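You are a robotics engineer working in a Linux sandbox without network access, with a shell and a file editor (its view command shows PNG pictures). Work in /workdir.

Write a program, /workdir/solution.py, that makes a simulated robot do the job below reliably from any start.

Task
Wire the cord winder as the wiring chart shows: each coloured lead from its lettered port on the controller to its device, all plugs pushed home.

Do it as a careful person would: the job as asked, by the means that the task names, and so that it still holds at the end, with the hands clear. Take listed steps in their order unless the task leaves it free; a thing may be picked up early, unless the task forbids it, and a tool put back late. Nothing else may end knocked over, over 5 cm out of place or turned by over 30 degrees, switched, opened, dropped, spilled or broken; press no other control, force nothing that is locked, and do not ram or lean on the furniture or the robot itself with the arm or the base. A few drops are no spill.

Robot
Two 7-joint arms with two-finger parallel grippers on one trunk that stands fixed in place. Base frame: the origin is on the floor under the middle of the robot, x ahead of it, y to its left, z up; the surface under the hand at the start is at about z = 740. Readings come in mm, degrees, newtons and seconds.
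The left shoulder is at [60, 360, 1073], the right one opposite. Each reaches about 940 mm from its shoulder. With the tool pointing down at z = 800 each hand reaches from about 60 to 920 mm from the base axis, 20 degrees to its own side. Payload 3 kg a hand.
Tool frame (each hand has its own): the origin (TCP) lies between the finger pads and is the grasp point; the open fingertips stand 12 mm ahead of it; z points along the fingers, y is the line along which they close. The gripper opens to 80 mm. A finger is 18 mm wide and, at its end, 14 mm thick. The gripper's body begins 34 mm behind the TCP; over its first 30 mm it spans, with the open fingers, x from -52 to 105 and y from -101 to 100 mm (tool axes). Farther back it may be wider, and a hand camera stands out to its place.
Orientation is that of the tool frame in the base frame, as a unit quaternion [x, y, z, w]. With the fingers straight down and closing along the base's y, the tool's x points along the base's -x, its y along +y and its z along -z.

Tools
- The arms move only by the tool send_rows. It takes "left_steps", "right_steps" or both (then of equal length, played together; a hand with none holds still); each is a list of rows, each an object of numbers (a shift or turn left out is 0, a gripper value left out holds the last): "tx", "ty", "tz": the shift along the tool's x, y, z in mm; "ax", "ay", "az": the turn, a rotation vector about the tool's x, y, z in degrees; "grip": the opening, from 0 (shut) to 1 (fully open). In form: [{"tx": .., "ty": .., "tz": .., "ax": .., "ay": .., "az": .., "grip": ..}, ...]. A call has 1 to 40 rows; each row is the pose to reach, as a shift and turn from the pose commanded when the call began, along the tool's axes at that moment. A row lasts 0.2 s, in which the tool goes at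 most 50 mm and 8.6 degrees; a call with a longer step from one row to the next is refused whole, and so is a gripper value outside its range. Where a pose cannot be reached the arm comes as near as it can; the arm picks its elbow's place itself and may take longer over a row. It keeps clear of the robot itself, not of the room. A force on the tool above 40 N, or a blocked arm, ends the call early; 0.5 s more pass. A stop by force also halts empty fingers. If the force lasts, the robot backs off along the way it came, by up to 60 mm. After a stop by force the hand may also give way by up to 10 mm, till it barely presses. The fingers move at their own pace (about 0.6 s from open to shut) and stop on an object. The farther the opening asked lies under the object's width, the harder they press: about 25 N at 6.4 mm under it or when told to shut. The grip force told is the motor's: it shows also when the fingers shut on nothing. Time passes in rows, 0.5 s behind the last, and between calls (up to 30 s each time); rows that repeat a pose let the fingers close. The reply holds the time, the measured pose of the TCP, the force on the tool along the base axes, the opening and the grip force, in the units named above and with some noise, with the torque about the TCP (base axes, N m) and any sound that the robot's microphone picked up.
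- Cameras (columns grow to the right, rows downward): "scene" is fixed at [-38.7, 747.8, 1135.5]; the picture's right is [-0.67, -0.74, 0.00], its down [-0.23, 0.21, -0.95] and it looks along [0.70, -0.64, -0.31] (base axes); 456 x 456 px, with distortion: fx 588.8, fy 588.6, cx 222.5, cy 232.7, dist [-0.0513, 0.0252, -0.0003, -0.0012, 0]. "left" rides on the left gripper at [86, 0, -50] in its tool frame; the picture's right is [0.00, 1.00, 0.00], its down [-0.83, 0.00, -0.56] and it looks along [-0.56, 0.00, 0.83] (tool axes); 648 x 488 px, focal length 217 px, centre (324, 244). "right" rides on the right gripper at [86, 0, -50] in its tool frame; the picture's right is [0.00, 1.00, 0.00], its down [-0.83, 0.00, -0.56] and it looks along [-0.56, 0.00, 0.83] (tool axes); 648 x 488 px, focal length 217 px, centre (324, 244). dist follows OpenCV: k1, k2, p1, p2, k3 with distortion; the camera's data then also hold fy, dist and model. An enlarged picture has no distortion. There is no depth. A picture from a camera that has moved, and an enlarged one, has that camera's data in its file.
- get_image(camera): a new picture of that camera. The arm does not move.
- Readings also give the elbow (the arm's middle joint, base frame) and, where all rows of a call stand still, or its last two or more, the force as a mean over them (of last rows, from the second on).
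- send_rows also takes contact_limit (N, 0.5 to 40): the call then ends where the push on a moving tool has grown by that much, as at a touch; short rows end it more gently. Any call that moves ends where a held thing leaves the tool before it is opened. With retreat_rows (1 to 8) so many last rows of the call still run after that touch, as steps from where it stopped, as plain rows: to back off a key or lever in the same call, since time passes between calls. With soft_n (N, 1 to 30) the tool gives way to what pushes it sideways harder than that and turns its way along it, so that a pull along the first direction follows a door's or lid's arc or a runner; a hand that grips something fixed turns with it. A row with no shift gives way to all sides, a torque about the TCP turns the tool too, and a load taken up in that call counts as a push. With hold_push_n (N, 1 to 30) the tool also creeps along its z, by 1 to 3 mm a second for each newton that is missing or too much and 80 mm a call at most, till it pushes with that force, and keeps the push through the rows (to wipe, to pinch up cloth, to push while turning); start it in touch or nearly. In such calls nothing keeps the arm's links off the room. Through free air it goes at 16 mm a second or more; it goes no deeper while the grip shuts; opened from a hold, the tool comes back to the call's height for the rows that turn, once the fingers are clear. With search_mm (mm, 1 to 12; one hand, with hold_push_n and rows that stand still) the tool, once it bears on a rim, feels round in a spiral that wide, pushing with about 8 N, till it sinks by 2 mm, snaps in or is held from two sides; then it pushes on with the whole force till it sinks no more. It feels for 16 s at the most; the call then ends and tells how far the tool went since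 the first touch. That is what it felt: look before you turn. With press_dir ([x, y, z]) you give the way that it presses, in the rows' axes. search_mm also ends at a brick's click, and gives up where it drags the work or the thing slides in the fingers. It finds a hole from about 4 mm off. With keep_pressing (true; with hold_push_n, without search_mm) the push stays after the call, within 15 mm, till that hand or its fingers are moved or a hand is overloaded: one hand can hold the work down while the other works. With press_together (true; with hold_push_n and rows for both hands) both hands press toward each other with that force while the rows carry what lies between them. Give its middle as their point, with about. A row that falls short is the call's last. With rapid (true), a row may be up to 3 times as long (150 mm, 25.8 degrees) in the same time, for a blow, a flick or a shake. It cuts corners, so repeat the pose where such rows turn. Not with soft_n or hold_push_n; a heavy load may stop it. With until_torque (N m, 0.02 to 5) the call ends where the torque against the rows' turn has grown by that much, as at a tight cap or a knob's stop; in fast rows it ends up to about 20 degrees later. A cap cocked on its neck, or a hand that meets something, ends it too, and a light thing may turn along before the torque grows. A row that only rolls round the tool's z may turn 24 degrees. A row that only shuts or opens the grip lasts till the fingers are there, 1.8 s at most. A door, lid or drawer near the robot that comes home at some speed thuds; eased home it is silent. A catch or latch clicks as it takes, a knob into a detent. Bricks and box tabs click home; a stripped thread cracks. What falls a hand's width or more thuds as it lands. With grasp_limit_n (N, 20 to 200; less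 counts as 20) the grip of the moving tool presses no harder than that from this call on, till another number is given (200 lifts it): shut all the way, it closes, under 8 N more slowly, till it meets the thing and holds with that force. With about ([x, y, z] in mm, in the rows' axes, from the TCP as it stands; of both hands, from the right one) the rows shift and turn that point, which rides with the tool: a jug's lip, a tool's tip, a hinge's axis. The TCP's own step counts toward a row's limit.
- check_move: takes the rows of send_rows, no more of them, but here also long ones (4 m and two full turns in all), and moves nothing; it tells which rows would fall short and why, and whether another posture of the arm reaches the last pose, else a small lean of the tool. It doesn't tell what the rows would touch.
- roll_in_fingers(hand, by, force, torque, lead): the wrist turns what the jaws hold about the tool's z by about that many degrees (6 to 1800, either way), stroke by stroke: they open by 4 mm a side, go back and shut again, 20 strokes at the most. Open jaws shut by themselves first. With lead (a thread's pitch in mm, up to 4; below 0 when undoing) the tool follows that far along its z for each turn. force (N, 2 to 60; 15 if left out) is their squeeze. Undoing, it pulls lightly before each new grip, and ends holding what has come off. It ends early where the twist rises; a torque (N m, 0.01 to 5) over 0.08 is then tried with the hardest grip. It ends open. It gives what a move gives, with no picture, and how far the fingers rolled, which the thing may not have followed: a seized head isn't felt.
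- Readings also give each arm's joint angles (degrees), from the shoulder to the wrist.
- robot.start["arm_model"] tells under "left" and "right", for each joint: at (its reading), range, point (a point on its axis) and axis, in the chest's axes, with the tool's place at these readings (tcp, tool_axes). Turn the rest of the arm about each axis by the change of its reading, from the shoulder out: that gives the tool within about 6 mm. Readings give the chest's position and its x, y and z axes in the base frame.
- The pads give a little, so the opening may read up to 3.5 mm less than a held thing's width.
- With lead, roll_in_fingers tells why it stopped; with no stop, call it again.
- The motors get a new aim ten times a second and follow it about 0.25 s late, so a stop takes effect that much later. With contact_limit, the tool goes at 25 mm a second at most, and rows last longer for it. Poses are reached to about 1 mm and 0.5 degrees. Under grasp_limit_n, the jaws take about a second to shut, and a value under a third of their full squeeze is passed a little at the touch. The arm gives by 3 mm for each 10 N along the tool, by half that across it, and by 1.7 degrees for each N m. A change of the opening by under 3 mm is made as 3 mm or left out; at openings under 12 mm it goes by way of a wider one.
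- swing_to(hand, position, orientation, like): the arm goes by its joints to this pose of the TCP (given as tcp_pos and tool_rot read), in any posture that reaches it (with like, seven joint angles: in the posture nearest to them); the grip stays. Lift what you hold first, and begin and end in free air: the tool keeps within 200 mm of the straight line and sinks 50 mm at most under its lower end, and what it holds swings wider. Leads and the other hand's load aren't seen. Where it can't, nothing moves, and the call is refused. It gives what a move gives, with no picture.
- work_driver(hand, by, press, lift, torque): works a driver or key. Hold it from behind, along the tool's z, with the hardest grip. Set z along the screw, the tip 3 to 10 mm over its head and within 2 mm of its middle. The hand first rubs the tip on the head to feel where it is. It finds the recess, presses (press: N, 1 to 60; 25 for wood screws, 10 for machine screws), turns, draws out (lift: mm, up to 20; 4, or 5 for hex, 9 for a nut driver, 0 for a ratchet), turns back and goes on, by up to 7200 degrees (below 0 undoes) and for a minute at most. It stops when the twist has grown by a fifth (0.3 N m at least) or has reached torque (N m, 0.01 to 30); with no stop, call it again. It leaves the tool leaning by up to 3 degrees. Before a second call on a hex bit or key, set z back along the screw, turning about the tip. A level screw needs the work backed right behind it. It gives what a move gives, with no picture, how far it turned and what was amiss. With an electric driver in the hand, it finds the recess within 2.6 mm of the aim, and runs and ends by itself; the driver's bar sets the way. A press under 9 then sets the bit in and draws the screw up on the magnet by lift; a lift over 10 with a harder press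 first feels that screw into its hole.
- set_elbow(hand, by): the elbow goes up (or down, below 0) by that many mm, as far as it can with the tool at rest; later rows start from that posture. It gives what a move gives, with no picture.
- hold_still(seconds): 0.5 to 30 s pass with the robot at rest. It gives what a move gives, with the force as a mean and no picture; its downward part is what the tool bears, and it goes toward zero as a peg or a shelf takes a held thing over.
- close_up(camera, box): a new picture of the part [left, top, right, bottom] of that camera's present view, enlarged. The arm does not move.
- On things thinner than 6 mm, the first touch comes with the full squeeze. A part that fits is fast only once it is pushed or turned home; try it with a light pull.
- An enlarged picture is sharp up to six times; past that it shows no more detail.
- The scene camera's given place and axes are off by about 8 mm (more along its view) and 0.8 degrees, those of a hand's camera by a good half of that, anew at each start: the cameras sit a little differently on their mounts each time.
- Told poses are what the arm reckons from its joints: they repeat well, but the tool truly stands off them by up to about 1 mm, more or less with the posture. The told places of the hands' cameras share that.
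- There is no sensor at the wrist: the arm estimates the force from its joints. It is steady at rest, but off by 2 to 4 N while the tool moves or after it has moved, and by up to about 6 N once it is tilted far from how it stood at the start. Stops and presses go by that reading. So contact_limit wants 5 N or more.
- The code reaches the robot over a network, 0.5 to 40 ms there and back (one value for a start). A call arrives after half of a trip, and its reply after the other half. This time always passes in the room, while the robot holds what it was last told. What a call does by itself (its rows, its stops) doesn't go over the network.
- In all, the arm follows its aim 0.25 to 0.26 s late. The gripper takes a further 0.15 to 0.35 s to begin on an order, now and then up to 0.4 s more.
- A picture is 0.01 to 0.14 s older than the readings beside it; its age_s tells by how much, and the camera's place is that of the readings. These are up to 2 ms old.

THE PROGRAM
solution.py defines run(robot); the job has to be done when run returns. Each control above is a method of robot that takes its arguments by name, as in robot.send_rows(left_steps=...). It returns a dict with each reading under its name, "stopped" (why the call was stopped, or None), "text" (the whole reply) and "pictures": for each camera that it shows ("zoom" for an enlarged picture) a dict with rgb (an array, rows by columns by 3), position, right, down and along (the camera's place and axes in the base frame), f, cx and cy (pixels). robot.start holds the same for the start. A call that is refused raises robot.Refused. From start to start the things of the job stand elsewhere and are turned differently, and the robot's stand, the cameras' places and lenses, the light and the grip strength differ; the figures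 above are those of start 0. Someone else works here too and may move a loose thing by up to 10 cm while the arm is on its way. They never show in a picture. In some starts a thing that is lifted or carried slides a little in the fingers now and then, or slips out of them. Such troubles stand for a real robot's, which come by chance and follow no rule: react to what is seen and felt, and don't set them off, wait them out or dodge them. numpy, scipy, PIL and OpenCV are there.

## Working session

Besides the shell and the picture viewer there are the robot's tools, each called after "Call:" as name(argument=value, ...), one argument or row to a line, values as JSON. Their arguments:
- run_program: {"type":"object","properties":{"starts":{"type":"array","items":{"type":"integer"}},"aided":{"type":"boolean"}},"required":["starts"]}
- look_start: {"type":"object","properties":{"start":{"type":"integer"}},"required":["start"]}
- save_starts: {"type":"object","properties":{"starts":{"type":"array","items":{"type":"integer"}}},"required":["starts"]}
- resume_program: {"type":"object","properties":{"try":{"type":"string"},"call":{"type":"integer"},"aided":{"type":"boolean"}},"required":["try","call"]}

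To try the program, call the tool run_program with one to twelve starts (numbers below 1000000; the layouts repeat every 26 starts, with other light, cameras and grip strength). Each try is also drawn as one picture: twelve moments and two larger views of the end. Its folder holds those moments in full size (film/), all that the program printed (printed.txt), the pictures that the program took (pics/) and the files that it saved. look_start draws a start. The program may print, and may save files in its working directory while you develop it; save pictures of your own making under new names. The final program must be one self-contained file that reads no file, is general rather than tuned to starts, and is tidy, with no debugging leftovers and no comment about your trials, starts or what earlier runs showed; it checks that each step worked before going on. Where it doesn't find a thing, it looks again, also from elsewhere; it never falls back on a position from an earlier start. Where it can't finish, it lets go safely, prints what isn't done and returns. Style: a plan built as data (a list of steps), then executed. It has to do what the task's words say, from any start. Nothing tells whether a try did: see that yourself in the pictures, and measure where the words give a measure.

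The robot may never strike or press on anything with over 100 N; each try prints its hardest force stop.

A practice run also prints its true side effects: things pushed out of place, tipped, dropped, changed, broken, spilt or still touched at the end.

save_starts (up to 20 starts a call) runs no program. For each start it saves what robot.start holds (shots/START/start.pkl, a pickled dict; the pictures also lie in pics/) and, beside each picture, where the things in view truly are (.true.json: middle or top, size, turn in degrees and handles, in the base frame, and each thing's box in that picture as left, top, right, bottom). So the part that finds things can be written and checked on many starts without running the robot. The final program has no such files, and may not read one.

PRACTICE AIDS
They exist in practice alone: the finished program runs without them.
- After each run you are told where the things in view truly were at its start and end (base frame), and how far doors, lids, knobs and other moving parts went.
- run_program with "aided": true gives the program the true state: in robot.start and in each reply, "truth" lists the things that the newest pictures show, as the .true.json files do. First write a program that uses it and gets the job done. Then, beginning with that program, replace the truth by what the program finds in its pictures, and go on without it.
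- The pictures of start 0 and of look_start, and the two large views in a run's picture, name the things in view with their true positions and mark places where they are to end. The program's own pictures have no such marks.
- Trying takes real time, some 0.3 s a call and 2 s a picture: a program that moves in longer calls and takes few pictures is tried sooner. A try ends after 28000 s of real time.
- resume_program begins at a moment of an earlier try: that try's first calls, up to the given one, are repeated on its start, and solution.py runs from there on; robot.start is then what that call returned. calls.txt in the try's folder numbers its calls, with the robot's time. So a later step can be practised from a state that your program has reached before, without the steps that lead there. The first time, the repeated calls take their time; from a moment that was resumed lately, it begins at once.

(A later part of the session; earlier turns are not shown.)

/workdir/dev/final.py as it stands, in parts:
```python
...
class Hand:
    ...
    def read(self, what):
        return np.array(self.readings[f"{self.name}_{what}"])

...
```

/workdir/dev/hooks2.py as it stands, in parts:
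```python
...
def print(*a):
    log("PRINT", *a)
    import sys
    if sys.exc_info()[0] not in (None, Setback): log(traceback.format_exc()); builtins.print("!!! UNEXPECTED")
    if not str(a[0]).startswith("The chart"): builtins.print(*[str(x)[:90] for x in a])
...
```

View /workdir/dev/g.png

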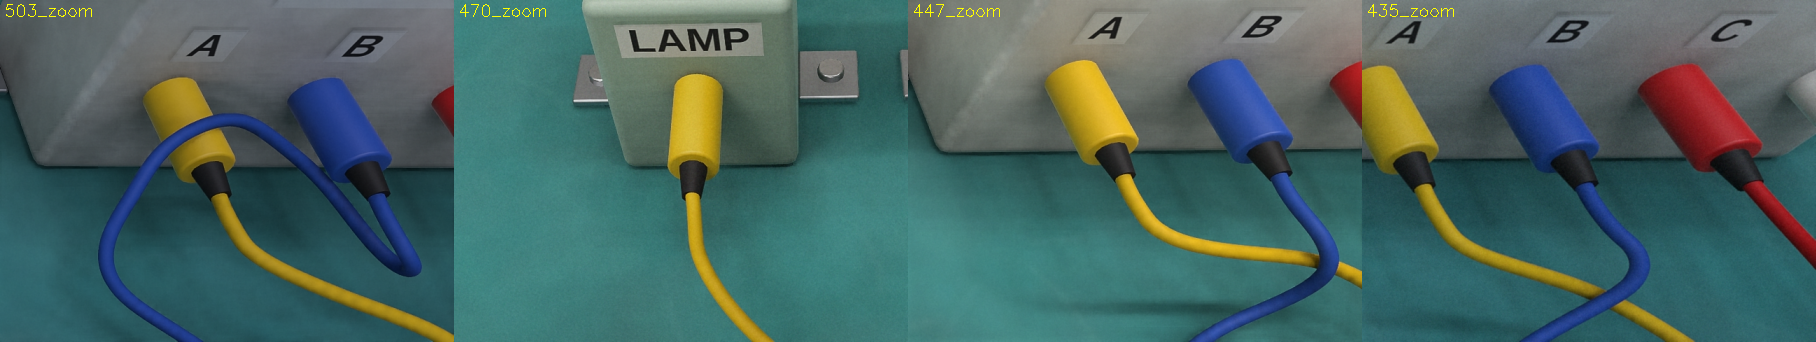

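View /workdir/runs/059_start1023/film.png

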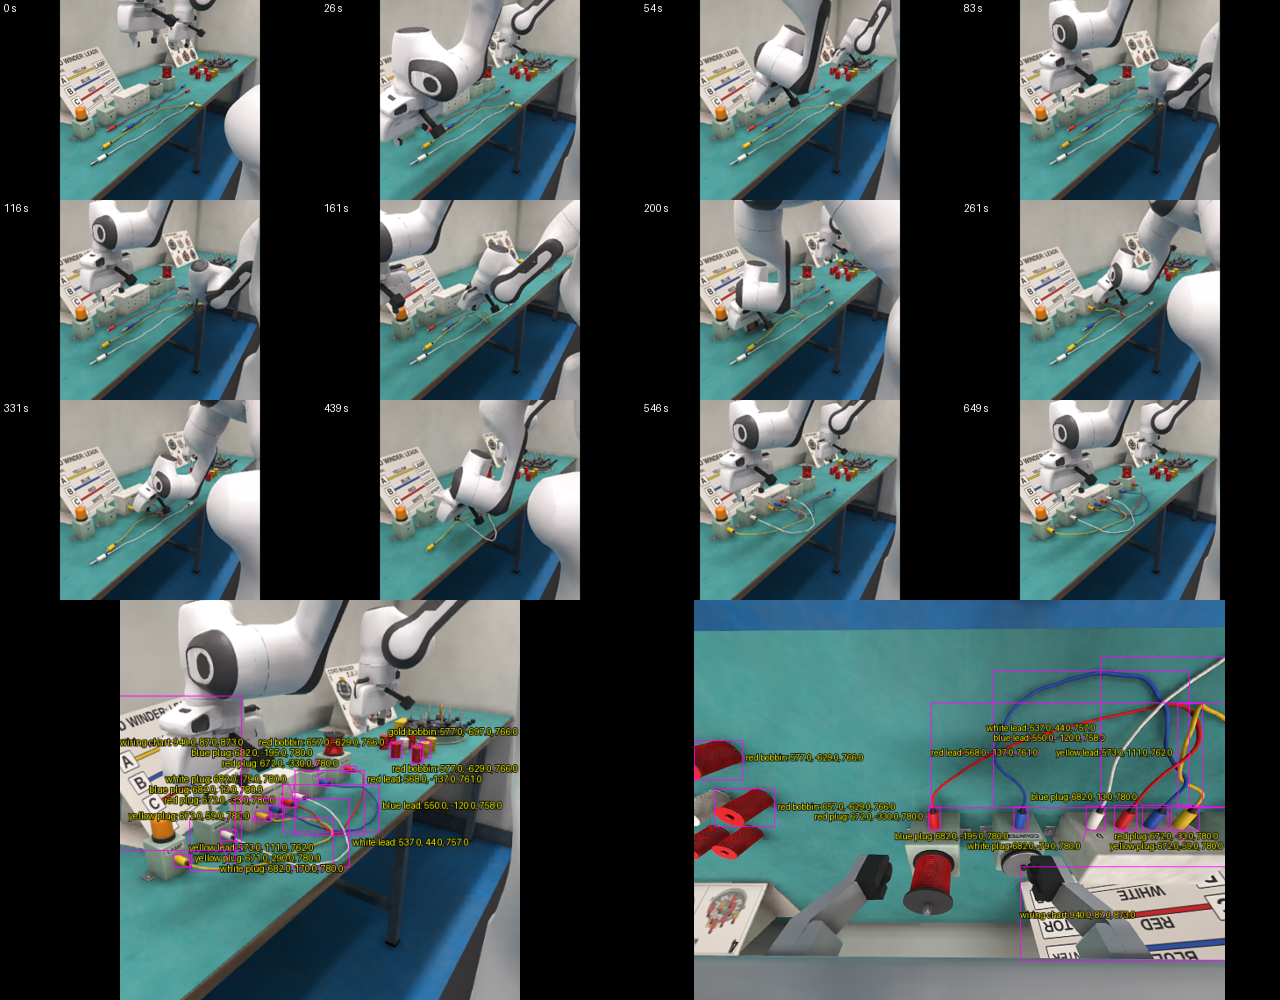

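Call:
run_program(
  starts=[1024,1025,1026,1027,1028,1029,1030,1031,1032,1033,1034,1035],
  aided=false,
)

```text
start 1024: the program ran to its end; ended at 549 s after 383 calls; force stops 0; side effects: none; picture: runs/060_start1024/film.png
truly, at the start (base frame, mm): red lead middle [608.0, -144.0, 743.0]; red plug middle [624.0, 125.0, 747.0], turned -29.0 degrees; red plug middle [596.0, -418.0, 747.0], turned 175.0 degrees; blue lead middle [545.0, -136.0, 743.0]; blue plug middle [566.0, 151.0, 747.0], turned -2.0 degrees; blue plug middle [523.0, -423.0, 747.0], turned -2.0 degrees; yellow lead middle [634.0, 82.0, 744.0]; yellow plug middle [693.0, 352.0, 747.0], turned 167.0 degrees; yellow plug middle [576.0, -187.0, 747.0], turned -5.0 degrees; white lead middle [491.0, -56.0, 743.0]; white plug middle [505.0, 231.0, 747.0], turned -2.0 degrees; white plug middle [476.0, -344.0, 747.0], turned 176.0 degrees
truly, at the end (base frame, mm): red lead middle [559.0, -195.0, 760.0]; red plug middle [672.0, -83.0, 780.0], turned -90.0 degrees; red plug middle [672.0, -380.0, 780.0], turned -91.0 degrees; blue lead middle [551.0, -140.0, 759.0]; blue plug middle [682.0, -37.0, 780.0], turned -86.0 degrees; blue plug middle [682.0, -245.0, 780.0], turned -90.0 degrees; yellow lead middle [577.0, 111.0, 757.0]; yellow plug middle [672.0, 240.0, 780.0], turned -90.0 degrees; yellow plug middle [672.0, 9.0, 780.0], turned 93.0 degrees; white lead middle [542.0, -19.0, 758.0]; white plug middle [682.0, 120.0, 780.0], turned -91.0 degrees; white plug middle [682.0, -129.0, 780.0], turned -94.0 degrees; red bobbin middle [577.0, -679.0, 766.0], turned -90.0 degrees; red bobbin middle [657.0, -679.0, 766.0], turned -90.0 degrees
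The chart shows the red lead from C to the motor.
The chart shows the yellow lead from A to the lamp.
The chart shows the blue lead from B to the counter.
The chart shows the white lead from D to the sensor.
All eight plugs are home.

start 1025: the program ran to its end; ended at 649 s after 457 calls; force stops 0; side effects: none; picture: runs/060_start1025/film.png
truly, at the start (base frame, mm): red lead middle [746.0, 101.0, 743.0]; red plug middle [759.0, 379.0, 747.0], turned -2.0 degrees; red plug middle [732.0, -176.0, 747.0], turned 177.0 degrees; blue lead middle [688.0, 17.0, 744.0]; blue plug middle [665.0, 300.0, 747.0], turned 176.0 degrees; blue plug middle [720.0, -265.0, 747.0], turned 5.0 degrees; yellow lead middle [705.0, 201.0, 743.0]; yellow plug middle [722.0, 477.0, 747.0], turned -4.0 degrees; yellow plug middle [681.0, -72.0, 747.0], turned -179.0 degrees; white lead middle [656.0, 121.0, 743.0]; white plug middle [632.0, 408.0, 747.0], turned 6.0 degrees; white plug middle [679.0, -166.0, 747.0], turned 101.0 degrees
truly, at the end (base frame, mm): red lead middle [687.0, -34.0, 760.0]; red plug middle [772.0, 67.0, 780.0], turned 92.0 degrees; red plug middle [771.0, -230.0, 779.0], turned -85.0 degrees; blue lead middle [687.0, -3.0, 759.0]; blue plug middle [782.0, 113.0, 780.0], turned 91.0 degrees; blue plug middle [782.0, -95.0, 780.0], turned 90.0 degrees; yellow lead middle [688.0, 222.0, 758.0]; yellow plug middle [772.0, 390.0, 780.0], turned -90.0 degrees; yellow plug middle [772.0, 158.0, 780.0], turned -92.0 degrees; white lead middle [663.0, 132.0, 760.0]; white plug middle [782.0, 270.0, 780.0], turned -90.0 degrees; white plug middle [782.0, 21.0, 780.0], turned -91.0 degrees; red bobbin middle [677.0, -529.0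, 766.0], turned -90.0 degrees; red bobbin middle [757.0, -529.0, 766.0], turned -90.0 degrees; wiring chart middle [1043.0, 165.0, 873.0], turned -73.0 degrees; white bobbin middle [757.0, -597.0, 766.0], turned -90.0 degrees
The chart shows the red lead from C to the motor.
The chart shows the yellow lead from A to the lamp.
The chart shows the blue lead from B to the counter.
The chart shows the white lead from D to the sensor.
All eight plugs are home.

start 1026: the program ran to its end; ended at 610 s after 428 calls; force stops 0; side effects: none; picture: runs/060_start1026/film.png
truly, at the start (base frame, mm): red lead middle [745.0, -104.0, 743.0]; red plug middle [756.0, 173.0, 747.0], turned -2.0 degrees; red plug middle [734.0, -382.0, 747.0], turned 177.0 degrees; blue lead middle [661.0, -111.0, 743.0]; blue plug middle [649.0, 176.0, 747.0], turned 4.0 degrees; blue plug middle [672.0, -399.0, 747.0], turned 5.0 degrees; yellow lead middle [697.0, -14.0, 743.0]; yellow plug middle [717.0, 263.0, 747.0], turned 174.0 degrees; yellow plug middle [707.0, -290.0, 747.0], turned 10.0 degrees; white lead middle [584.0, 53.0, 743.0]; white plug middle [589.0, 340.0, 747.0], turned 0.0 degrees; white plug middle [578.0, -235.0, 747.0], turned 174.0 degrees
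truly, at the end (base frame, mm): red lead middle [680.0, -180.0, 764.0]; red plug middle [772.0, -83.0, 780.0], turned 88.0 degrees; red plug middle [772.0, -380.0, 780.0], turned -90.0 degrees; blue lead middle [671.0, -115.0, 755.0]; blue plug middle [782.0, -37.0, 780.0], turned 112.0 degrees; blue plug middle [782.0, -245.0, 780.0], turned 90.0 degrees; yellow lead middle [691.0, 52.0, 760.0]; yellow plug middle [772.0, 240.0, 780.0], turned -90.0 degrees; yellow plug middle [772.0, 9.0, 780.0], turned -90.0 degrees; white lead middle [637.0, -5.0, 756.0]; white plug middle [782.0, 120.0, 780.0], turned -89.0 degrees; white plug middle [782.0, -129.0, 780.0], turned 102.0 degrees; red bobbin middle [677.0, -679.0, 766.0], turned -90.0 degrees; red bobbin middle [757.0, -679.0, 766.0], turned -90.0 degrees; white bobbin middle [757.0, -747.0, 766.0], turned -90.0 degrees
The chart shows the red lead from C to the motor.
The chart shows the yellow lead from A to the lamp.
The chart shows the blue lead from B to the counter.
The chart shows the white lead from D to the sensor.
All eight plugs are home.

start 1027: the program ran to its end; ended at 625 s after 443 calls; force stops 0; side effects: none; picture: runs/060_start1027/film.png
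truly, at the start (base frame, mm): red lead middle [748.0, 0.0, 743.0]; red plug middle [759.0, 277.0, 747.0], turned -2.0 degrees; red plug middle [737.0, -278.0, 747.0], turned 177.0 degrees; blue lead middle [668.0, -75.0, 743.0]; blue plug middle [572.0, 190.0, 747.0], turned 35.0 degrees; blue plug middle [714.0, -359.0, 747.0], turned -172.0 degrees; yellow lead middle [681.0, 46.0, 744.0]; yellow plug middle [702.0, 323.0, 747.0], turned -4.0 degrees; yellow plug middle [661.0, -229.0, 747.0], turned 180.0 degrees; white lead middle [622.0, 79.0, 743.0]; white plug middle [644.0, 366.0, 747.0], turned -3.0 degrees; white plug middle [599.0, -208.0, 747.0], turned 3.0 degrees
truly, at the end (base frame, mm): red lead middle [693.0, -134.0, 765.0]; red plug middle [772.0, -33.0, 780.0], turned 87.0 degrees; red plug middle [772.0, -330.0, 780.0], turned 91.0 degrees; blue lead middle [684.0, -89.0, 754.0]; blue plug middle [782.0, 13.0, 780.0], turned -90.0 degrees; blue plug middle [782.0, -195.0, 780.0], turned 90.0 degrees; yellow lead middle [702.0, 107.0, 760.0]; yellow plug middle [772.0, 290.0, 780.0], turned -90.0 degrees; yellow plug middle [771.0, 59.0, 780.0], turned -91.0 degrees; white lead middle [637.0, 45.0, 756.0]; white plug middle [782.0, 170.0, 780.0], turned -87.0 degrees; white plug middle [782.0, -79.0, 780.0], turned 99.0 degrees; red bobbin middle [677.0, -629.0, 766.0], turned -90.0 degrees; red bobbin middle [757.0, -629.0, 766.0], turned -90.0 degrees; gold bobbin middle [677.0, -697.0, 766.0], turned -90.0 degrees
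The chart shows the red lead from C to the motor.
The chart shows the yellow lead from A to the lamp.
The chart shows the blue lead from B to the counter.
The chart shows the white lead from D to the sensor.
connect C - the plug slipped or its cable is caught
All eight plugs are home.

start 1028: the program ran to its end; ended at 546 s after 381 calls; force stops 0; side effects: none; picture: runs/060_start1028/film.png
truly, at the start (base frame, mm): red lead middle [752.0, -141.0, 743.0]; red plug middle [748.0, 137.0, 747.0], turned 1.0 degrees; red plug middle [756.0, -419.0, 747.0], turned -180.0 degrees; blue lead middle [645.0, -142.0, 744.0]; blue plug middle [618.0, 143.0, 747.0], turned -1.0 degrees; blue plug middle [660.0, -428.0, 747.0], turned -177.0 degrees; yellow lead middle [646.0, -123.0, 743.0]; yellow plug middle [684.0, 153.0, 747.0], turned 170.0 degrees; yellow plug middle [610.0, -398.0, 747.0], turned -7.0 degrees; white lead middle [627.0, 54.0, 743.0]; white plug middle [675.0, 338.0, 747.0], turned -9.0 degrees; white plug middle [579.0, -230.0, 747.0], turned -5.0 degrees
truly, at the end (base frame, mm): red lead middle [675.0, -182.0, 757.0]; red plug middle [772.0, -83.0, 780.0], turned 85.0 degrees; red plug middle [772.0, -380.0, 780.0], turned -90.0 degrees; blue lead middle [637.0, -131.0, 758.0]; blue plug middle [782.0, -37.0, 780.0], turned -90.0 degrees; blue plug middle [782.0, -245.0, 780.0], turned -90.0 degrees; yellow lead middle [661.0, 71.0, 763.0]; yellow plug middle [772.0, 240.0, 780.0], turned 91.0 degrees; yellow plug middle [772.0, 9.0, 780.0], turned 91.0 degrees; white lead middle [645.0, 23.0, 761.0]; white plug middle [782.0, 120.0, 780.0], turned -88.0 degrees; white plug middle [782.0, -129.0, 780.0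], turned -104.0 degrees; red bobbin middle [677.0, -679.0, 766.0], turned -90.0 degrees; red bobbin middle [757.0, -679.0, 766.0], turned -90.0 degrees; wiring chart middle [1027.0, -94.0, 873.0], turned -81.0 degrees
The chart shows the red lead from C to the motor.
The chart shows the yellow lead from A to the lamp.
The chart shows the blue lead from B to the counter.
The chart shows the white lead from D to the sensor.
All eight plugs are home.

start 1029: the program ran to its end; ended at 717 s after 484 calls; force stops 0; side effects: none; picture: runs/060_start1029/film.png
truly, at the start (base frame, mm): red lead middle [727.0, 101.0, 743.0]; red plug middle [708.0, 377.0, 747.0], turned 10.0 degrees; red plug middle [726.0, -177.0, 747.0], turned 179.0 degrees; blue lead middle [689.0, -82.0, 743.0]; blue plug middle [643.0, 199.0, 747.0], turned 17.0 degrees; blue plug middle [744.0, -363.0, 747.0], turned 12.0 degrees; yellow lead middle [705.0, 225.0, 744.0]; yellow plug middle [757.0, 496.0, 747.0], turned 172.0 degrees; yellow plug middle [595.0, -24.0, 747.0], turned -38.0 degrees; white lead middle [675.0, 110.0, 744.0]; white plug middle [658.0, 397.0, 747.0], turned 1.0 degrees; white plug middle [673.0, -176.0, 747.0], turned -177.0 degrees
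truly, at the end (base frame, mm): red lead middle [722.0, -31.0, 770.0]; red plug middle [772.0, 67.0, 780.0], turned -92.0 degrees; red plug middle [772.0, -230.0, 780.0], turned 90.0 degrees; blue lead middle [676.0, -48.0, 756.0]; blue plug middle [782.0, 113.0, 780.0], turned -72.0 degrees; blue plug middle [782.0, -95.0, 780.0], turned -91.0 degrees; yellow lead middle [719.0, 220.0, 759.0]; yellow plug middle [772.0, 390.0, 780.0], turned 90.0 degrees; yellow plug middle [772.0, 159.0, 780.0], turned -92.0 degrees; white lead middle [677.0, 114.0, 758.0]; white plug middle [782.0, 270.0, 780.0], turned -90.0 degrees; white plug middle [782.0, 21.0, 780.0], turned -90.0 degrees; red bobbin middle [677.0, -529.0, 766.0], turned -90.0 degrees; red bobbin middle [757.0, -529.0, 766.0], turned -90.0 degrees; wiring chart middle [1024.0, 21.0, 873.0], turned -105.0 degrees; white bobbin middle [757.0, -597.0, 766.0], turned -90.0 degrees
The chart shows the red lead from C to the motor.
The chart shows the yellow lead from A to the lamp.
The chart shows the blue lead from B to the counter.
The chart shows the white lead from D to the sensor.
connect motor - the red plug is not between the fingers
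All eight plugs are home.

start 1030: the program ran to its end; ended at 568 s after 393 calls; force stops 0; side effects: none; picture: runs/060_start1030/film.png
truly, at the start (base frame, mm): red lead middle [623.0, -84.0, 743.0]; red plug middle [632.0, 191.0, 747.0], turned 0.0 degrees; red plug middle [659.0, -357.0, 747.0], turned -163.0 degrees; blue lead middle [581.0, -169.0, 744.0]; blue plug middle [566.0, 111.0, 747.0], turned -166.0 degrees; blue plug middle [598.0, -454.0, 747.0], turned 6.0 degrees; yellow lead middle [553.0, 8.0, 744.0]; yellow plug middle [546.0, 282.0, 747.0], turned 180.0 degrees; yellow plug middle [565.0, -263.0, 747.0], turned 12.0 degrees; white lead middle [496.0, -28.0, 743.0]; white plug middle [490.0, 259.0, 747.0], turned 2.0 degrees; white plug middle [501.0, -316.0, 747.0], turned 176.0 degrees; red bobbin middle [577.0, -629.0, 766.0], turned -90.0 degrees; red bobbin middle [657.0, -629.0, 766.0], turned -90.0 degrees
truly, at the end (base frame, mm): red lead middle [587.0, -127.0, 764.0]; red plug middle [672.0, -33.0, 780.0], turned 92.0 degrees; red plug middle [672.0, -330.0, 780.0], turned -90.0 degrees; blue lead middle [544.0, -115.0, 757.0]; blue plug middle [682.0, 13.0, 780.0], turned 89.0 degrees; blue plug middle [682.0, -195.0, 780.0], turned 95.0 degrees; yellow lead middle [588.0, 104.0, 765.0]; yellow plug middle [672.0, 290.0, 780.0], turned -159.0 degrees; yellow plug middle [672.0, 59.0, 780.0], turned 86.0 degrees; white lead middle [547.0, 23.0, 758.0]; white plug middle [682.0, 170.0, 780.0], turned -90.0 degrees; white plug middle [682.0, -79.0, 780.0], turned -102.0 degrees; red bobbin middle [577.0, -629.0, 766.0], turned -90.0 degrees; red bobbin middle [657.0, -629.0, 766.0], turned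 -90.0 degrees; gold bobbin middle [577.0, -697.0, 766.0], turned -90.0 degrees; white bobbin middle [657.0, -697.0, 766.0], turned -90.0 degrees
The chart shows the red lead from C to the motor.
The chart shows the yellow lead from A to the lamp.
The chart shows the blue lead from B to the counter.
The chart shows the white lead from D to the sensor.
All eight plugs are home.

start 1031: the program ran to its end; ended at 646 s after 452 calls; force stops 0; side effects: none; picture: runs/060_start1031/film.png
truly, at the start (base frame, mm): red lead middle [730.0, -57.0, 743.0]; red plug middle [722.0, 220.0, 747.0], turned 2.0 degrees; red plug middle [736.0, -335.0, 747.0], turned -179.0 degrees; blue lead middle [673.0, -150.0, 744.0]; blue plug middle [655.0, 135.0, 747.0], turned -170.0 degrees; blue plug middle [680.0, -436.0, 747.0], turned 0.0 degrees; yellow lead middle [691.0, 59.0, 743.0]; yellow plug middle [683.0, 337.0, 747.0], turned 8.0 degrees; yellow plug middle [701.0, -219.0, 747.0], turned 4.0 degrees; white lead middle [666.0, -59.0, 744.0]; white plug middle [668.0, 228.0, 747.0], turned 2.0 degrees; white plug middle [660.0, -346.0, 747.0], turned 180.0 degrees
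truly, at the end (base frame, mm): red lead middle [706.0, -186.0, 773.0]; red plug middle [772.0, -83.0, 780.0], turned 89.0 degrees; red plug middle [772.0, -380.0, 780.0], turned -91.0 degrees; blue lead middle [676.0, -144.0, 754.0]; blue plug middle [782.0, -37.0, 780.0], turned -91.0 degrees; blue plug middle [782.0, -245.0, 780.0], turned 90.0 degrees; yellow lead middle [725.0, 47.0, 766.0]; yellow plug middle [772.0, 240.0, 780.0], turned -87.0 degrees; yellow plug middle [772.0, 9.0, 780.0], turned 97.0 degrees; white lead middle [670.0, -37.0, 757.0]; white plug middle [782.0, 120.0, 780.0], turned -90.0 degrees; white plug middle [782.0, -129.0, 780.0], turned -90.0 degrees; red bobbin middle [677.0, -679.0, 766.0], turned -90.0 degrees; red bobbin middle [757.0, -679.0, 766.0], turned -90.0 degrees; wiring chart middle [1034.0, -160.0, 873.0], turned -73.0 degrees
The chart shows the red lead from C to the motor.
The chart shows the yellow lead from A to the lamp.
The chart shows the blue lead from B to the counter.
The chart shows the white lead from D to the sensor.
All eight plugs are home.

start 1032: the program ran to its end; ended at 671 s after 454 calls; force stops 0; side effects: none; picture: runs/060_start1032/film.png
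truly, at the start (base frame, mm): red lead middle [748.0, 15.0, 744.0]; red plug middle [731.0, 292.0, 747.0], turned 3.0 degrees; red plug middle [753.0, -262.0, 747.0], turned -177.0 degrees; blue lead middle [685.0, -120.0, 744.0]; blue plug middle [651.0, 165.0, 747.0], turned -179.0 degrees; blue plug middle [713.0, -406.0, 747.0], turned 2.0 degrees; yellow lead middle [692.0, 57.0, 744.0]; yellow plug middle [665.0, 332.0, 747.0], turned -177.0 degrees; yellow plug middle [762.0, -209.0, 747.0], turned 22.0 degrees; white lead middle [710.0, -104.0, 743.0]; white plug middle [760.0, 178.0, 747.0], turned -8.0 degrees; white plug middle [646.0, -382.0, 747.0], turned 171.0 degrees
truly, at the end (base frame, mm): red lead middle [667.0, -137.0, 765.0]; red plug middle [772.0, -33.0, 780.0], turned -91.0 degrees; red plug middle [772.0, -330.0, 780.0], turned -87.0 degrees; blue lead middle [657.0, -96.0, 761.0]; blue plug middle [782.0, 13.0, 780.0], turned -86.0 degrees; blue plug middle [782.0, -195.0, 780.0], turned -91.0 degrees; yellow lead middle [661.0, 119.0, 761.0]; yellow plug middle [772.0, 290.0, 780.0], turned -90.0 degrees; yellow plug middle [772.0, 59.0, 780.0], turned 92.0 degrees; white lead middle [687.0, -15.0, 760.0]; white plug middle [782.0, 170.0, 780.0], turned 91.0 degrees; white plug middle [782.0, -79.0, 780.0], turned -68.0 degrees; red bobbin middle [677.0, -629.0, 766.0], turned -90.0 degrees; red bobbin middle [757.0, -629.0, 766.0], turned -90.0 degrees; wiring chart middle [1045.0, 32.0, 873.0], turned -74.0 degrees; gold bobbin middle [677.0, -697.0, 766.0], turned -90.0 degrees
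The chart shows the red lead from C to the motor.
The chart shows the yellow lead from A to the lamp.
The chart shows the blue lead from B to the counter.
The chart shows the white lead from D to the sensor.
All eight plugs are home.

start 1033: the program ran to its end; ended at 603 s after 416 calls; force stops 0; side effects: none; picture: runs/060_start1033/film.png
truly, at the start (base frame, mm): red lead middle [685.0, -49.0, 743.0]; red plug middle [680.0, 228.0, 748.0], turned -2.0 degrees; red plug middle [688.0, -327.0, 747.0], turned -180.0 degrees; blue lead middle [616.0, -141.0, 743.0]; blue plug middle [615.0, 147.0, 747.0], turned 1.0 degrees; blue plug middle [616.0, -429.0, 747.0], turned 4.0 degrees; yellow lead middle [677.0, 66.0, 743.0]; yellow plug middle [723.0, 340.0, 747.0], turned -10.0 degrees; yellow plug middle [673.0, -208.0, 747.0], turned -167.0 degrees; white lead middle [545.0, -20.0, 743.0]; white plug middle [551.0, 268.0, 747.0], turned 0.0 degrees; white plug middle [539.0, -308.0, 747.0], turned 174.0 degrees
truly, at the end (base frame, mm): red lead middle [635.0, -183.0, 766.0]; red plug middle [722.0, -83.0, 780.0], turned -88.0 degrees; red plug middle [722.0, -380.0, 780.0], turned 90.0 degrees; blue lead middle [636.0, -138.0, 757.0]; blue plug middle [732.0, -37.0, 780.0], turned -97.0 degrees; blue plug middle [732.0, -245.0, 780.0], turned 90.0 degrees; yellow lead middle [631.0, 69.0, 758.0]; yellow plug middle [722.0, 240.0, 780.0], turned -90.0 degrees; yellow plug middle [722.0, 9.0, 780.0], turned -91.0 degrees; white lead middle [588.0, -13.0, 757.0]; white plug middle [732.0, 120.0, 780.0], turned -90.0 degrees; white plug middle [732.0, -129.0, 780.0], turned -98.0 degrees; red bobbin middle [627.0,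 -679.0, 766.0], turned -90.0 degrees; red bobbin middle [707.0, -679.0, 766.0], turned -90.0 degrees; gold bobbin middle [627.0, -747.0, 766.0], turned -90.0 degrees
The chart shows the red lead from C to the motor.
The chart shows the yellow lead from A to the lamp.
The chart shows the blue lead from B to the counter.
The chart shows the white lead from D to the sensor.
All eight plugs are home.

start 1034: the program ran to its end; ended at 593 s after 412 calls; force stops 0; side effects: none; picture: runs/060_start1034/film.png
truly, at the start (base frame, mm): red lead middle [719.0, -58.0, 744.0]; red plug middle [617.0, 182.0, 747.0], turned 54.0 degrees; red plug middle [743.0, -332.0, 747.0], turned -178.0 degrees; blue lead middle [612.0, -79.0, 743.0]; blue plug middle [572.0, 206.0, 747.0], turned 3.0 degrees; blue plug middle [648.0, -365.0, 747.0], turned -173.0 degrees; yellow lead middle [708.0, 57.0, 743.0]; yellow plug middle [715.0, 334.0, 747.0], turned 179.0 degrees; yellow plug middle [703.0, -221.0, 747.0], turned -1.0 degrees; white lead middle [586.0, 34.0, 743.0]; white plug middle [584.0, 322.0, 747.0], turned 4.0 degrees; white plug middle [588.0, -254.0, 747.0], turned 10.0 degrees
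truly, at the end (base frame, mm): red lead middle [670.0, -137.0, 761.0]; red plug middle [772.0, -33.0, 780.0], turned -91.0 degrees; red plug middle [772.0, -330.0, 780.0], turned -90.0 degrees; blue lead middle [634.0, -82.0, 757.0]; blue plug middle [782.0, 13.0, 780.0], turned -88.0 degrees; blue plug middle [782.0, -195.0, 780.0], turned -91.0 degrees; yellow lead middle [667.0, 116.0, 761.0]; yellow plug middle [772.0, 290.0, 780.0], turned -93.0 degrees; yellow plug middle [772.0, 59.0, 780.0], turned 110.0 degrees; white lead middle [641.0, 38.0, 757.0]; white plug middle [782.0, 170.0, 780.0], turned -89.0 degrees; white plug middle [782.0, -79.0, 780.0], turned -92.0 degrees; red bobbin middle [677.0, -629.0, 766.0], turned -90.0 degrees; red bobbin middle [757.0, -629.0, 766.0], turned -90.0 degrees; wiring chart middle [1039.0, -132.0, 873.0], turned -101.0 degrees
The chart shows the red lead from C to the motor.
The chart shows the yellow lead from A to the lamp.
The chart shows the blue lead from B to the counter.
The chart shows the white lead from D to the sensor.
All eight plugs are home.

start 1035: the program ran to its end; ended at 625 s after 438 calls; force stops 0; side effects: none; picture: runs/060_start1035/film.png
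truly, at the start (base frame, mm): red lead middle [654.0, 64.0, 744.0]; red plug middle [656.0, 341.0, 747.0], turned -6.0 degrees; red plug middle [631.0, -211.0, 748.0], turned 171.0 degrees; blue lead middle [646.0, -33.0, 744.0]; blue plug middle [641.0, 249.0, 747.0], turned 3.0 degrees; blue plug middle [641.0, -318.0, 747.0], turned -180.0 degrees; yellow lead middle [581.0, 105.0, 743.0]; yellow plug middle [584.0, 383.0, 747.0], turned 179.0 degrees; yellow plug middle [580.0, -173.0, 747.0], turned 0.0 degrees; white lead middle [489.0, 67.0, 743.0]; white plug middle [486.0, 355.0, 747.0], turned 2.0 degrees; white plug middle [491.0, -221.0, 747.0], turned 175.0 degrees
truly, at the end (base frame, mm): red lead middle [595.0, -78.0, 762.0]; red plug middle [672.0, 17.0, 780.0], turned -91.0 degrees; red plug middle [672.0, -280.0, 780.0], turned 90.0 degrees; blue lead middle [555.0, -74.0, 760.0]; blue plug middle [682.0, 63.0, 780.0], turned -92.0 degrees; blue plug middle [682.0, -145.0, 780.0], turned 90.0 degrees; yellow lead middle [575.0, 165.0, 760.0]; yellow plug middle [672.0, 340.0, 780.0], turned -92.0 degrees; yellow plug middle [672.0, 109.0, 780.0], turned 93.0 degrees; white lead middle [540.0, 86.0, 757.0]; white plug middle [682.0, 220.0, 780.0], turned -88.0 degrees; white plug middle [682.0, -29.0, 780.0], turned -103.0 degrees; red bobbin middle [577.0, -579.0, 766.0], turned -90.0 degrees; red bobbin middle [657.0, -579.0, 766.0], turned -90.0 degrees
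The chart shows the red lead from C to the motor.
The chart shows the yellow lead from A to the lamp.
The chart shows the blue lead from B to the counter.
The chart shows the white lead from D to the sensor.
All eight plugs are home.
```

Call:
run_program(
  starts=[1036,1037],
  aided=false,
)

```text
start 1036: the program ran to its end; ended at 612 s after 425 calls; force stops 0; side effects: none; picture: runs/061_start1036/film.png
truly, at the start (base frame, mm): red lead middle [684.0, -30.0, 743.0]; red plug middle [678.0, 248.0, 747.0], turned 2.0 degrees; red plug middle [690.0, -307.0, 747.0], turned -179.0 degrees; blue lead middle [645.0, 51.0, 743.0]; blue plug middle [698.0, 332.0, 747.0], turned -5.0 degrees; blue plug middle [589.0, -230.0, 747.0], turned -12.0 degrees; yellow lead middle [644.0, 33.0, 744.0]; yellow plug middle [646.0, 309.0, 747.0], turned -1.0 degrees; yellow plug middle [650.0, -243.0, 747.0], turned 179.0 degrees; white lead middle [547.0, 32.0, 743.0]; white plug middle [542.0, 319.0, 747.0], turned 2.0 degrees; white plug middle [551.0, -256.0, 747.0], turned 176.0 degrees; red bobbin middle [627.0, -579.0, 766.0], turned -90.0 degrees; red bobbin middle [707.0, -579.0, 766.0], turned -90.0 degrees
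truly, at the end (base frame, mm): red lead middle [625.0, -82.0, 760.0]; red plug middle [722.0, 17.0, 780.0], turned -90.0 degrees; red plug middle [722.0, -280.0, 780.0], turned -90.0 degrees; blue lead middle [606.0, 6.0, 759.0]; blue plug middle [732.0, 63.0, 780.0], turned 1.0 degrees; blue plug middle [732.0, -145.0, 780.0], turned -90.0 degrees; yellow lead middle [604.0, 182.0, 763.0]; yellow plug middle [722.0, 340.0, 780.0], turned 91.0 degrees; yellow plug middle [722.0, 109.0, 780.0], turned 92.0 degrees; white lead middle [594.0, 81.0, 758.0]; white plug middle [732.0, 220.0, 780.0], turned -66.0 degrees; white plug middle [732.0, -29.0, 780.0], turned -97.0 degrees; red bobbin middle [627.0, -579.0, 766.0], turned -90.0 degrees; red bobbin middle [707.0, -579.0, 766.0], turned -90.0 degrees; wiring chart middle [1027.0, -74.0, 873.0], turned -83.0 degrees
The chart shows the red lead from C to the motor.
The chart shows the yellow lead from A to the lamp.
The chart shows the blue lead from B to the counter.
The chart shows the white lead from D to the sensor.
All eight plugs are home.

start 1037: the program ran to its end; ended at 605 s after 416 calls; force stops 0; side effects: none; picture: runs/061_start1037/film.png
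truly, at the start (base frame, mm): red lead middle [665.0, -66.0, 744.0]; red plug middle [675.0, 206.0, 747.0], turned 0.0 degrees; red plug middle [675.0, -339.0, 747.0], turned 172.0 degrees; blue lead middle [602.0, -18.0, 743.0]; blue plug middle [604.0, 270.0, 747.0], turned 2.0 degrees; blue plug middle [599.0, -306.0, 747.0], turned 1.0 degrees; yellow lead middle [686.0, 16.0, 743.0]; yellow plug middle [698.0, 289.0, 747.0], turned -3.0 degrees; yellow plug middle [653.0, -253.0, 747.0], turned 177.0 degrees; white lead middle [547.0, 62.0, 743.0]; white plug middle [563.0, 349.0, 747.0], turned -2.0 degrees; white plug middle [529.0, -225.0, 747.0], turned 171.0 degrees
truly, at the end (base frame, mm): red lead middle [613.0, -167.0, 755.0]; red plug middle [722.0, -33.0, 780.0], turned -90.0 degrees; red plug middle [722.0, -330.0, 780.0], turned -117.0 degrees; blue lead middle [630.0, -48.0, 755.0]; blue plug middle [732.0, 13.0, 780.0], turned -90.0 degrees; blue plug middle [732.0, -195.0, 780.0], turned 90.0 degrees; yellow lead middle [642.0, 102.0, 759.0]; yellow plug middle [721.0, 290.0, 779.0], turned -93.0 degrees; yellow plug middle [722.0, 59.0, 780.0], turned -91.0 degrees; white lead middle [588.0, 43.0, 756.0]; white plug middle [732.0, 170.0, 780.0], turned -88.0 degrees; white plug middle [732.0, -79.0, 780.0], turned -119.0 degrees; red bobbin middle [627.0, -629.0, 766.0], turned -90.0 degrees; red bobbin middle [707.0, -629.0, 766.0], turned -90.0 degrees
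The chart shows the red lead from C to the motor.
The chart shows the yellow lead from A to the lamp.
The chart shows the blue lead from B to the counter.
The chart shows the white lead from D to the sensor.
All eight plugs are home.
```

```bash
cd /workdir && md5sum solution.py dev/final.py dev/final_v3.py && wc -l solution.py && python -c "import ast;ast.parse(open('solution.py').read());print('ok')" && ls runs | tail -30 && ls runs/060_start1027 && cat runs/060_start1027/printed.txt && ls runs/060_start1027/pics | grep png | wc -l
```

```text
3d4715a3634beb33a4cfc602f842a4ac  solution.py
3d4715a3634beb33a4cfc602f842a4ac  dev/final.py
3d4715a3634beb33a4cfc602f842a4ac  dev/final_v3.py
1348 solution.py
ok
055_start1004
056_start1006
057_start1009
058_start1009
059_start1012
059_start1013
059_start1014
059_start1015
059_start1016
059_start1017
059_start1018
059_start1019
059_start1020
059_start1021
059_start1022
059_start1023
060_start1024
060_start1025
060_start1026
060_start1027
060_start1028
060_start1029
060_start1030
060_start1031
060_start1032
060_start1033
060_start1034
060_start1035
061_start1036
061_start1037
calls.txt
film
film.png
pics
printed.txt
solution.py
The chart shows the red lead from C to the motor.
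The chart shows the yellow lead from A to the lamp.
The chart shows the blue lead from B to the counter.
The chart shows the white lead from D to the sensor.
connect C - the plug slipped or its cable is caught
All eight plugs are home.
93
```

```bash
cd /workdir && cat dev/grid.py; ls runs/*start1025/pics | grep png | tail -12; ls runs/*start1037/pics | grep png | tail -12
```

```text
import sys,cv2,numpy as np
# usage: grid.py out cols [-r] [-s scale] files...
a=sys.argv[1:]; out=a.pop(0); cols=int(a.pop(0)); rot=False; sc=1
while a[0].startswith('-'):
    o=a.pop(0)
    if o=='-r': rot=True
    if o=='-s': sc=float(a.pop(0))
ims=[]
for f in a:
    im=cv2.imread(f)
    if rot and 'scene' not in f: im=im[::-1,::-1].copy()
    im=cv2.resize(im,None,fx=sc,fy=sc,interpolation=cv2.INTER_AREA if sc<1 else cv2.INTER_CUBIC)
    cv2.putText(im,f.split('/')[-1][:-4],(4,16),0,0.55,(0,255,255),1)
    ims.append(im)
H=max(i.shape[0] for i in ims); W=max(i.shape[1] for i in ims)
ims=[cv2.copyMakeBorder(i,0,H-i.shape[0],0,W-i.shape[1],0) for i in ims]
while len(ims)%cols: ims.append(ims[0]*0)
cv2.imwrite(out,np.vstack([np.hstack(ims[i:i+cols]) for i in range(0,len(ims),cols)]))
463_zoom.png
467_zoom.png
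475_zoom.png
491_right.png
493_zoom.png
494_zoom.png
495_zoom.png
496_zoom.png
497_zoom.png
498_zoom.png
499_zoom.png
500_zoom.png
420_zoom.png
424_zoom.png
432_zoom.png
448_right.png
450_zoom.png
451_zoom.png
452_zoom.png
453_zoom.png
454_zoom.png
455_zoom.png
456_zoom.png
457_zoom.png
```

```bash
cd /workdir && p=runs/060_start1025/pics; python dev/grid.py dev/g1.png 4 -r -s 0.7 $p/49[3-9]_zoom.png $p/500_zoom.png; p=runs/061_start1037/pics; python dev/grid.py dev/g2.png 4 -r -s 0.7 $p/45[0-7]_zoom.png; grep -n "slipped or its cable" -B30 -A12 solution.py | head -120; ls runs/060_start1027/pics | grep png | tr '\n' ' '
```

```text
578-        self.snapped |= "snap" in self.readings["text"]
579-        return self.readings["stopped"]
580-
581-    def move(self, *waypoints, stride=40, opening=None):
582-        """Go through the waypoints in free air, `stride` mm a row."""
583-        grip = {} if opening is None else {"grip": opening / 80}
584-        for _ in range(3):
585-            poses = self.path(waypoints, stride, 7) + [waypoints[-1]]
586-            for first in range(0, len(poses), 40):
587-                stopped = self.send([row | grip for row in self.rows(poses[first:first + 40])])
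588-                if stopped:
589-                    raise Setback(stopped)
590-            miss = abs(self.pose() - waypoints[-1]).max()
591-            if miss < 1.2:
592-                return
593-            if miss > 15:
594-                break
595-            waypoints = waypoints[-1:]
596-        if miss > 3:
597-            raise Setback(f"the {self.name} arm falls short")
598-
599-    def feel(self, *waypoints, stride=3, limit=7):
600-        """Creep through the waypoints; True if a touch or a pull ended that."""
601-        poses = self.path(waypoints, stride, 5)
602-        return any(self.send(self.rows(poses[first:first + 40]), contact_limit=limit)
603-                   for first in range(0, len(poses), 40))
604-
605-    def carry(self, *waypoints):
606-        """Take a plug through the waypoints without tugging at its cable."""
607-        if self.feel(*waypoints, stride=15, limit=15):
608:            raise Setback("the plug slipped or its cable is caught")
609-        if abs(self.pose() - waypoints[-1]).max() > 5:
610-            raise Setback(f"the {self.name} arm falls short")
611-
612-    def push(self, shift):
613-        """Move the commanded pose on by a small shift, whatever load is on the hand."""
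614-        self.send([dict(zip(("tx", "ty", "tz"), map(float, shift @ self.frame()[1])))])
615-
616-    def reaches(self, *waypoints):
617-        if not all(-135 < pose[3] < 185 for pose in waypoints):
618-            return False
619-        reply = self.robot.check_move(**{f"{self.name}_steps": self.rows(self.path(waypoints, 400, 50))})
620-        return "fall short" not in reply["text"]
000_left.png 000_right.png 000_scene.png 002_left.png 004_right.png 007_left.png 009_left.png 011_left.png 014_right.png 016_right.png 018_right.png 022_zoom.png 026_left.png 027_right.png 036_left.png 044_right.png 047_left.png 048_right.png 049_zoom.png 057_zoom.png 067_zoom.png 085_right.png 088_left.png 089_right.png 090_zoom.png 097_zoom.png 106_left.png 108_left.png 109_right.png 110_zoom.png 116_zoom.png 125_zoom.png 140_left.png 144_left.png 145_right.png 146_zoom.png 152_zoom.png 160_zoom.png 221_left.png 225_left.png 226_right.png 227_zoom.png 232_zoom.png 241_zoom.png 270_right.png 273_left.png 274_right.png 275_zoom.png 280_zoom.png 288_zoom.png 313_left.png 315_left.png 316_right.png 317_zoom.png 323_zoom.png 332_left.png 334_left.png 335_right.png 336_zoom.png 341_zoom.png 348_zoom.png 364_left.png 366_left.png 367_right.png 368_zoom.png 369_zoom.png 375_zoom.png 384_right.png 386_left.png 387_right.png 388_zoom.png 394_zoom.png 403_right.png 405_left.png 406_right.png 407_zoom.png 411_zoom.png 419_zoom.png 444_right.png 446_left.png 447_right.png 448_zoom.png 452_zoom.png 460_zoom.png 476_right.png 478_zoom.png 479_zoom.png 480_zoom.png 481_zoom.png 482_zoom.png 483_zoom.png 484_zoom.png 485_zoom.png 
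```

View /workdir/dev/g1.png

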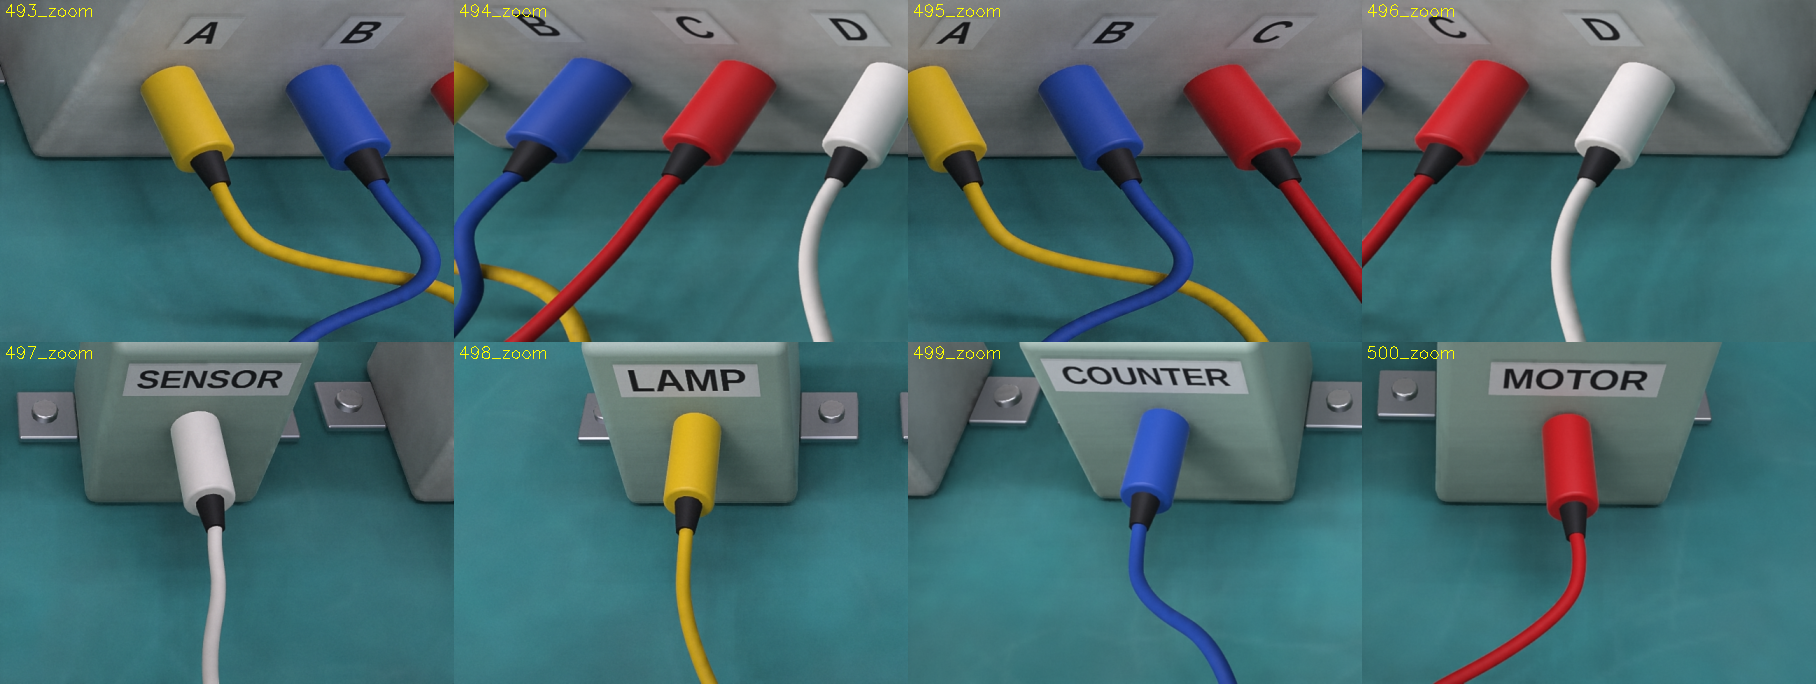

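View /workdir/dev/g2.png

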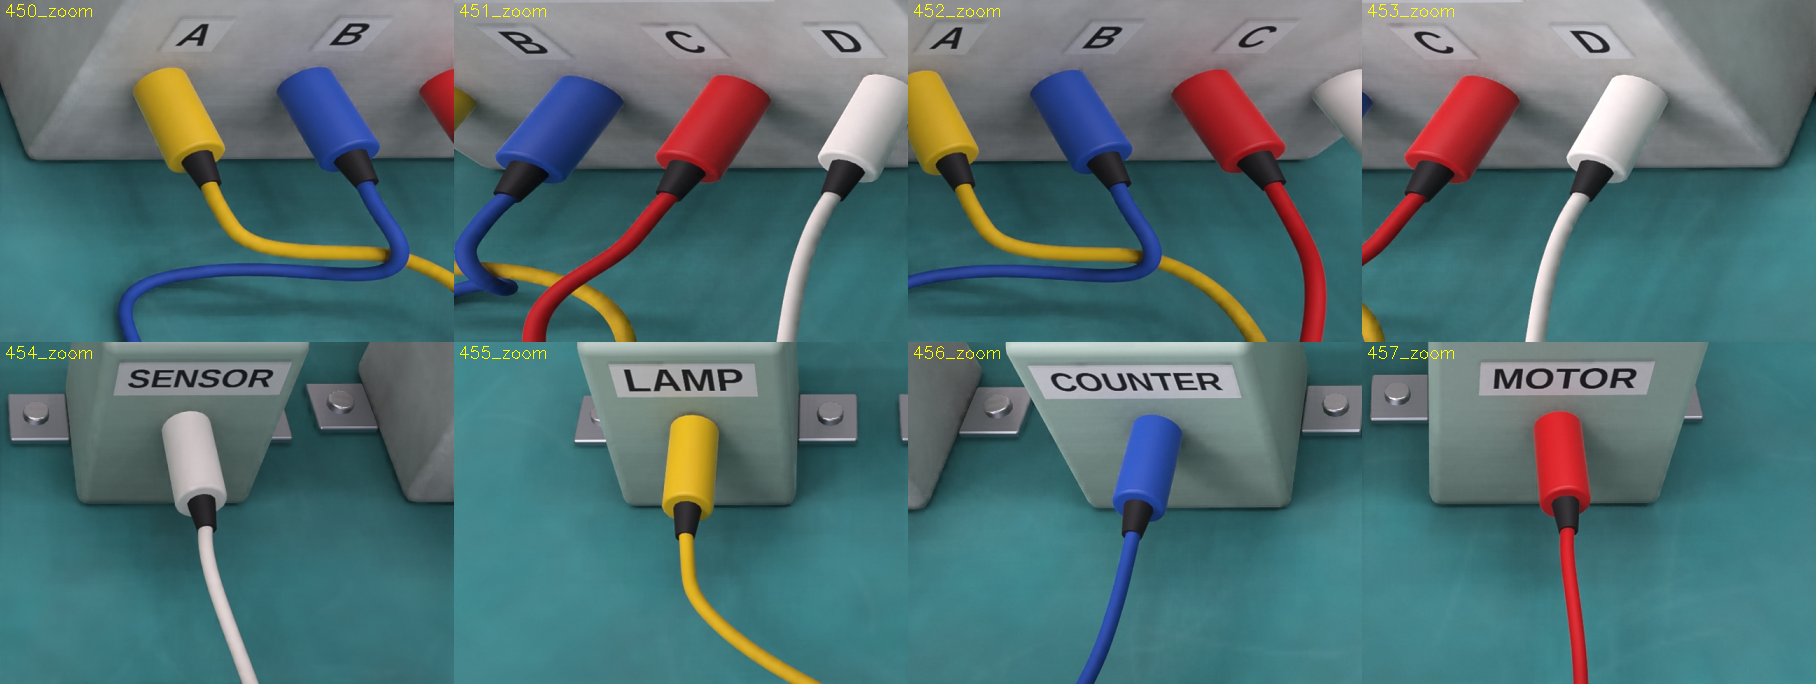

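```bash
cd /workdir && sed -n 315,335p runs/060_start1027/calls.txt | cut -c1-260; p=runs/060_start1027/pics; python dev/grid.py dev/g3.png 3 -r -s 0.9 $p/315_left.png $p/317_zoom.png $p/323_zoom.png $p/332_left.png $p/334_left.png $p/336_zoom.png
```

```text
315 453.6 s send_rows
316 454.3 s send_rows
317 455.0 s send_rows
318 455.7 s send_rows
319 456.4 s send_rows
320 457.1 s send_rows
321 457.8 s send_rows
322 458.9 s send_rows
323 460.9 s send_rows
324 465.4 s send_rows
325 465.4 s get_image
326 466.9 s send_rows
327 466.9 s get_image
328 467.0 s get_image
329 469.2 s close_up
330 469.3 s close_up
331 469.5 s check_move
332 470.0 s check_move
333 470.0 s check_move
334 471.7 s send_rows
335 473.0 s send_rows
```

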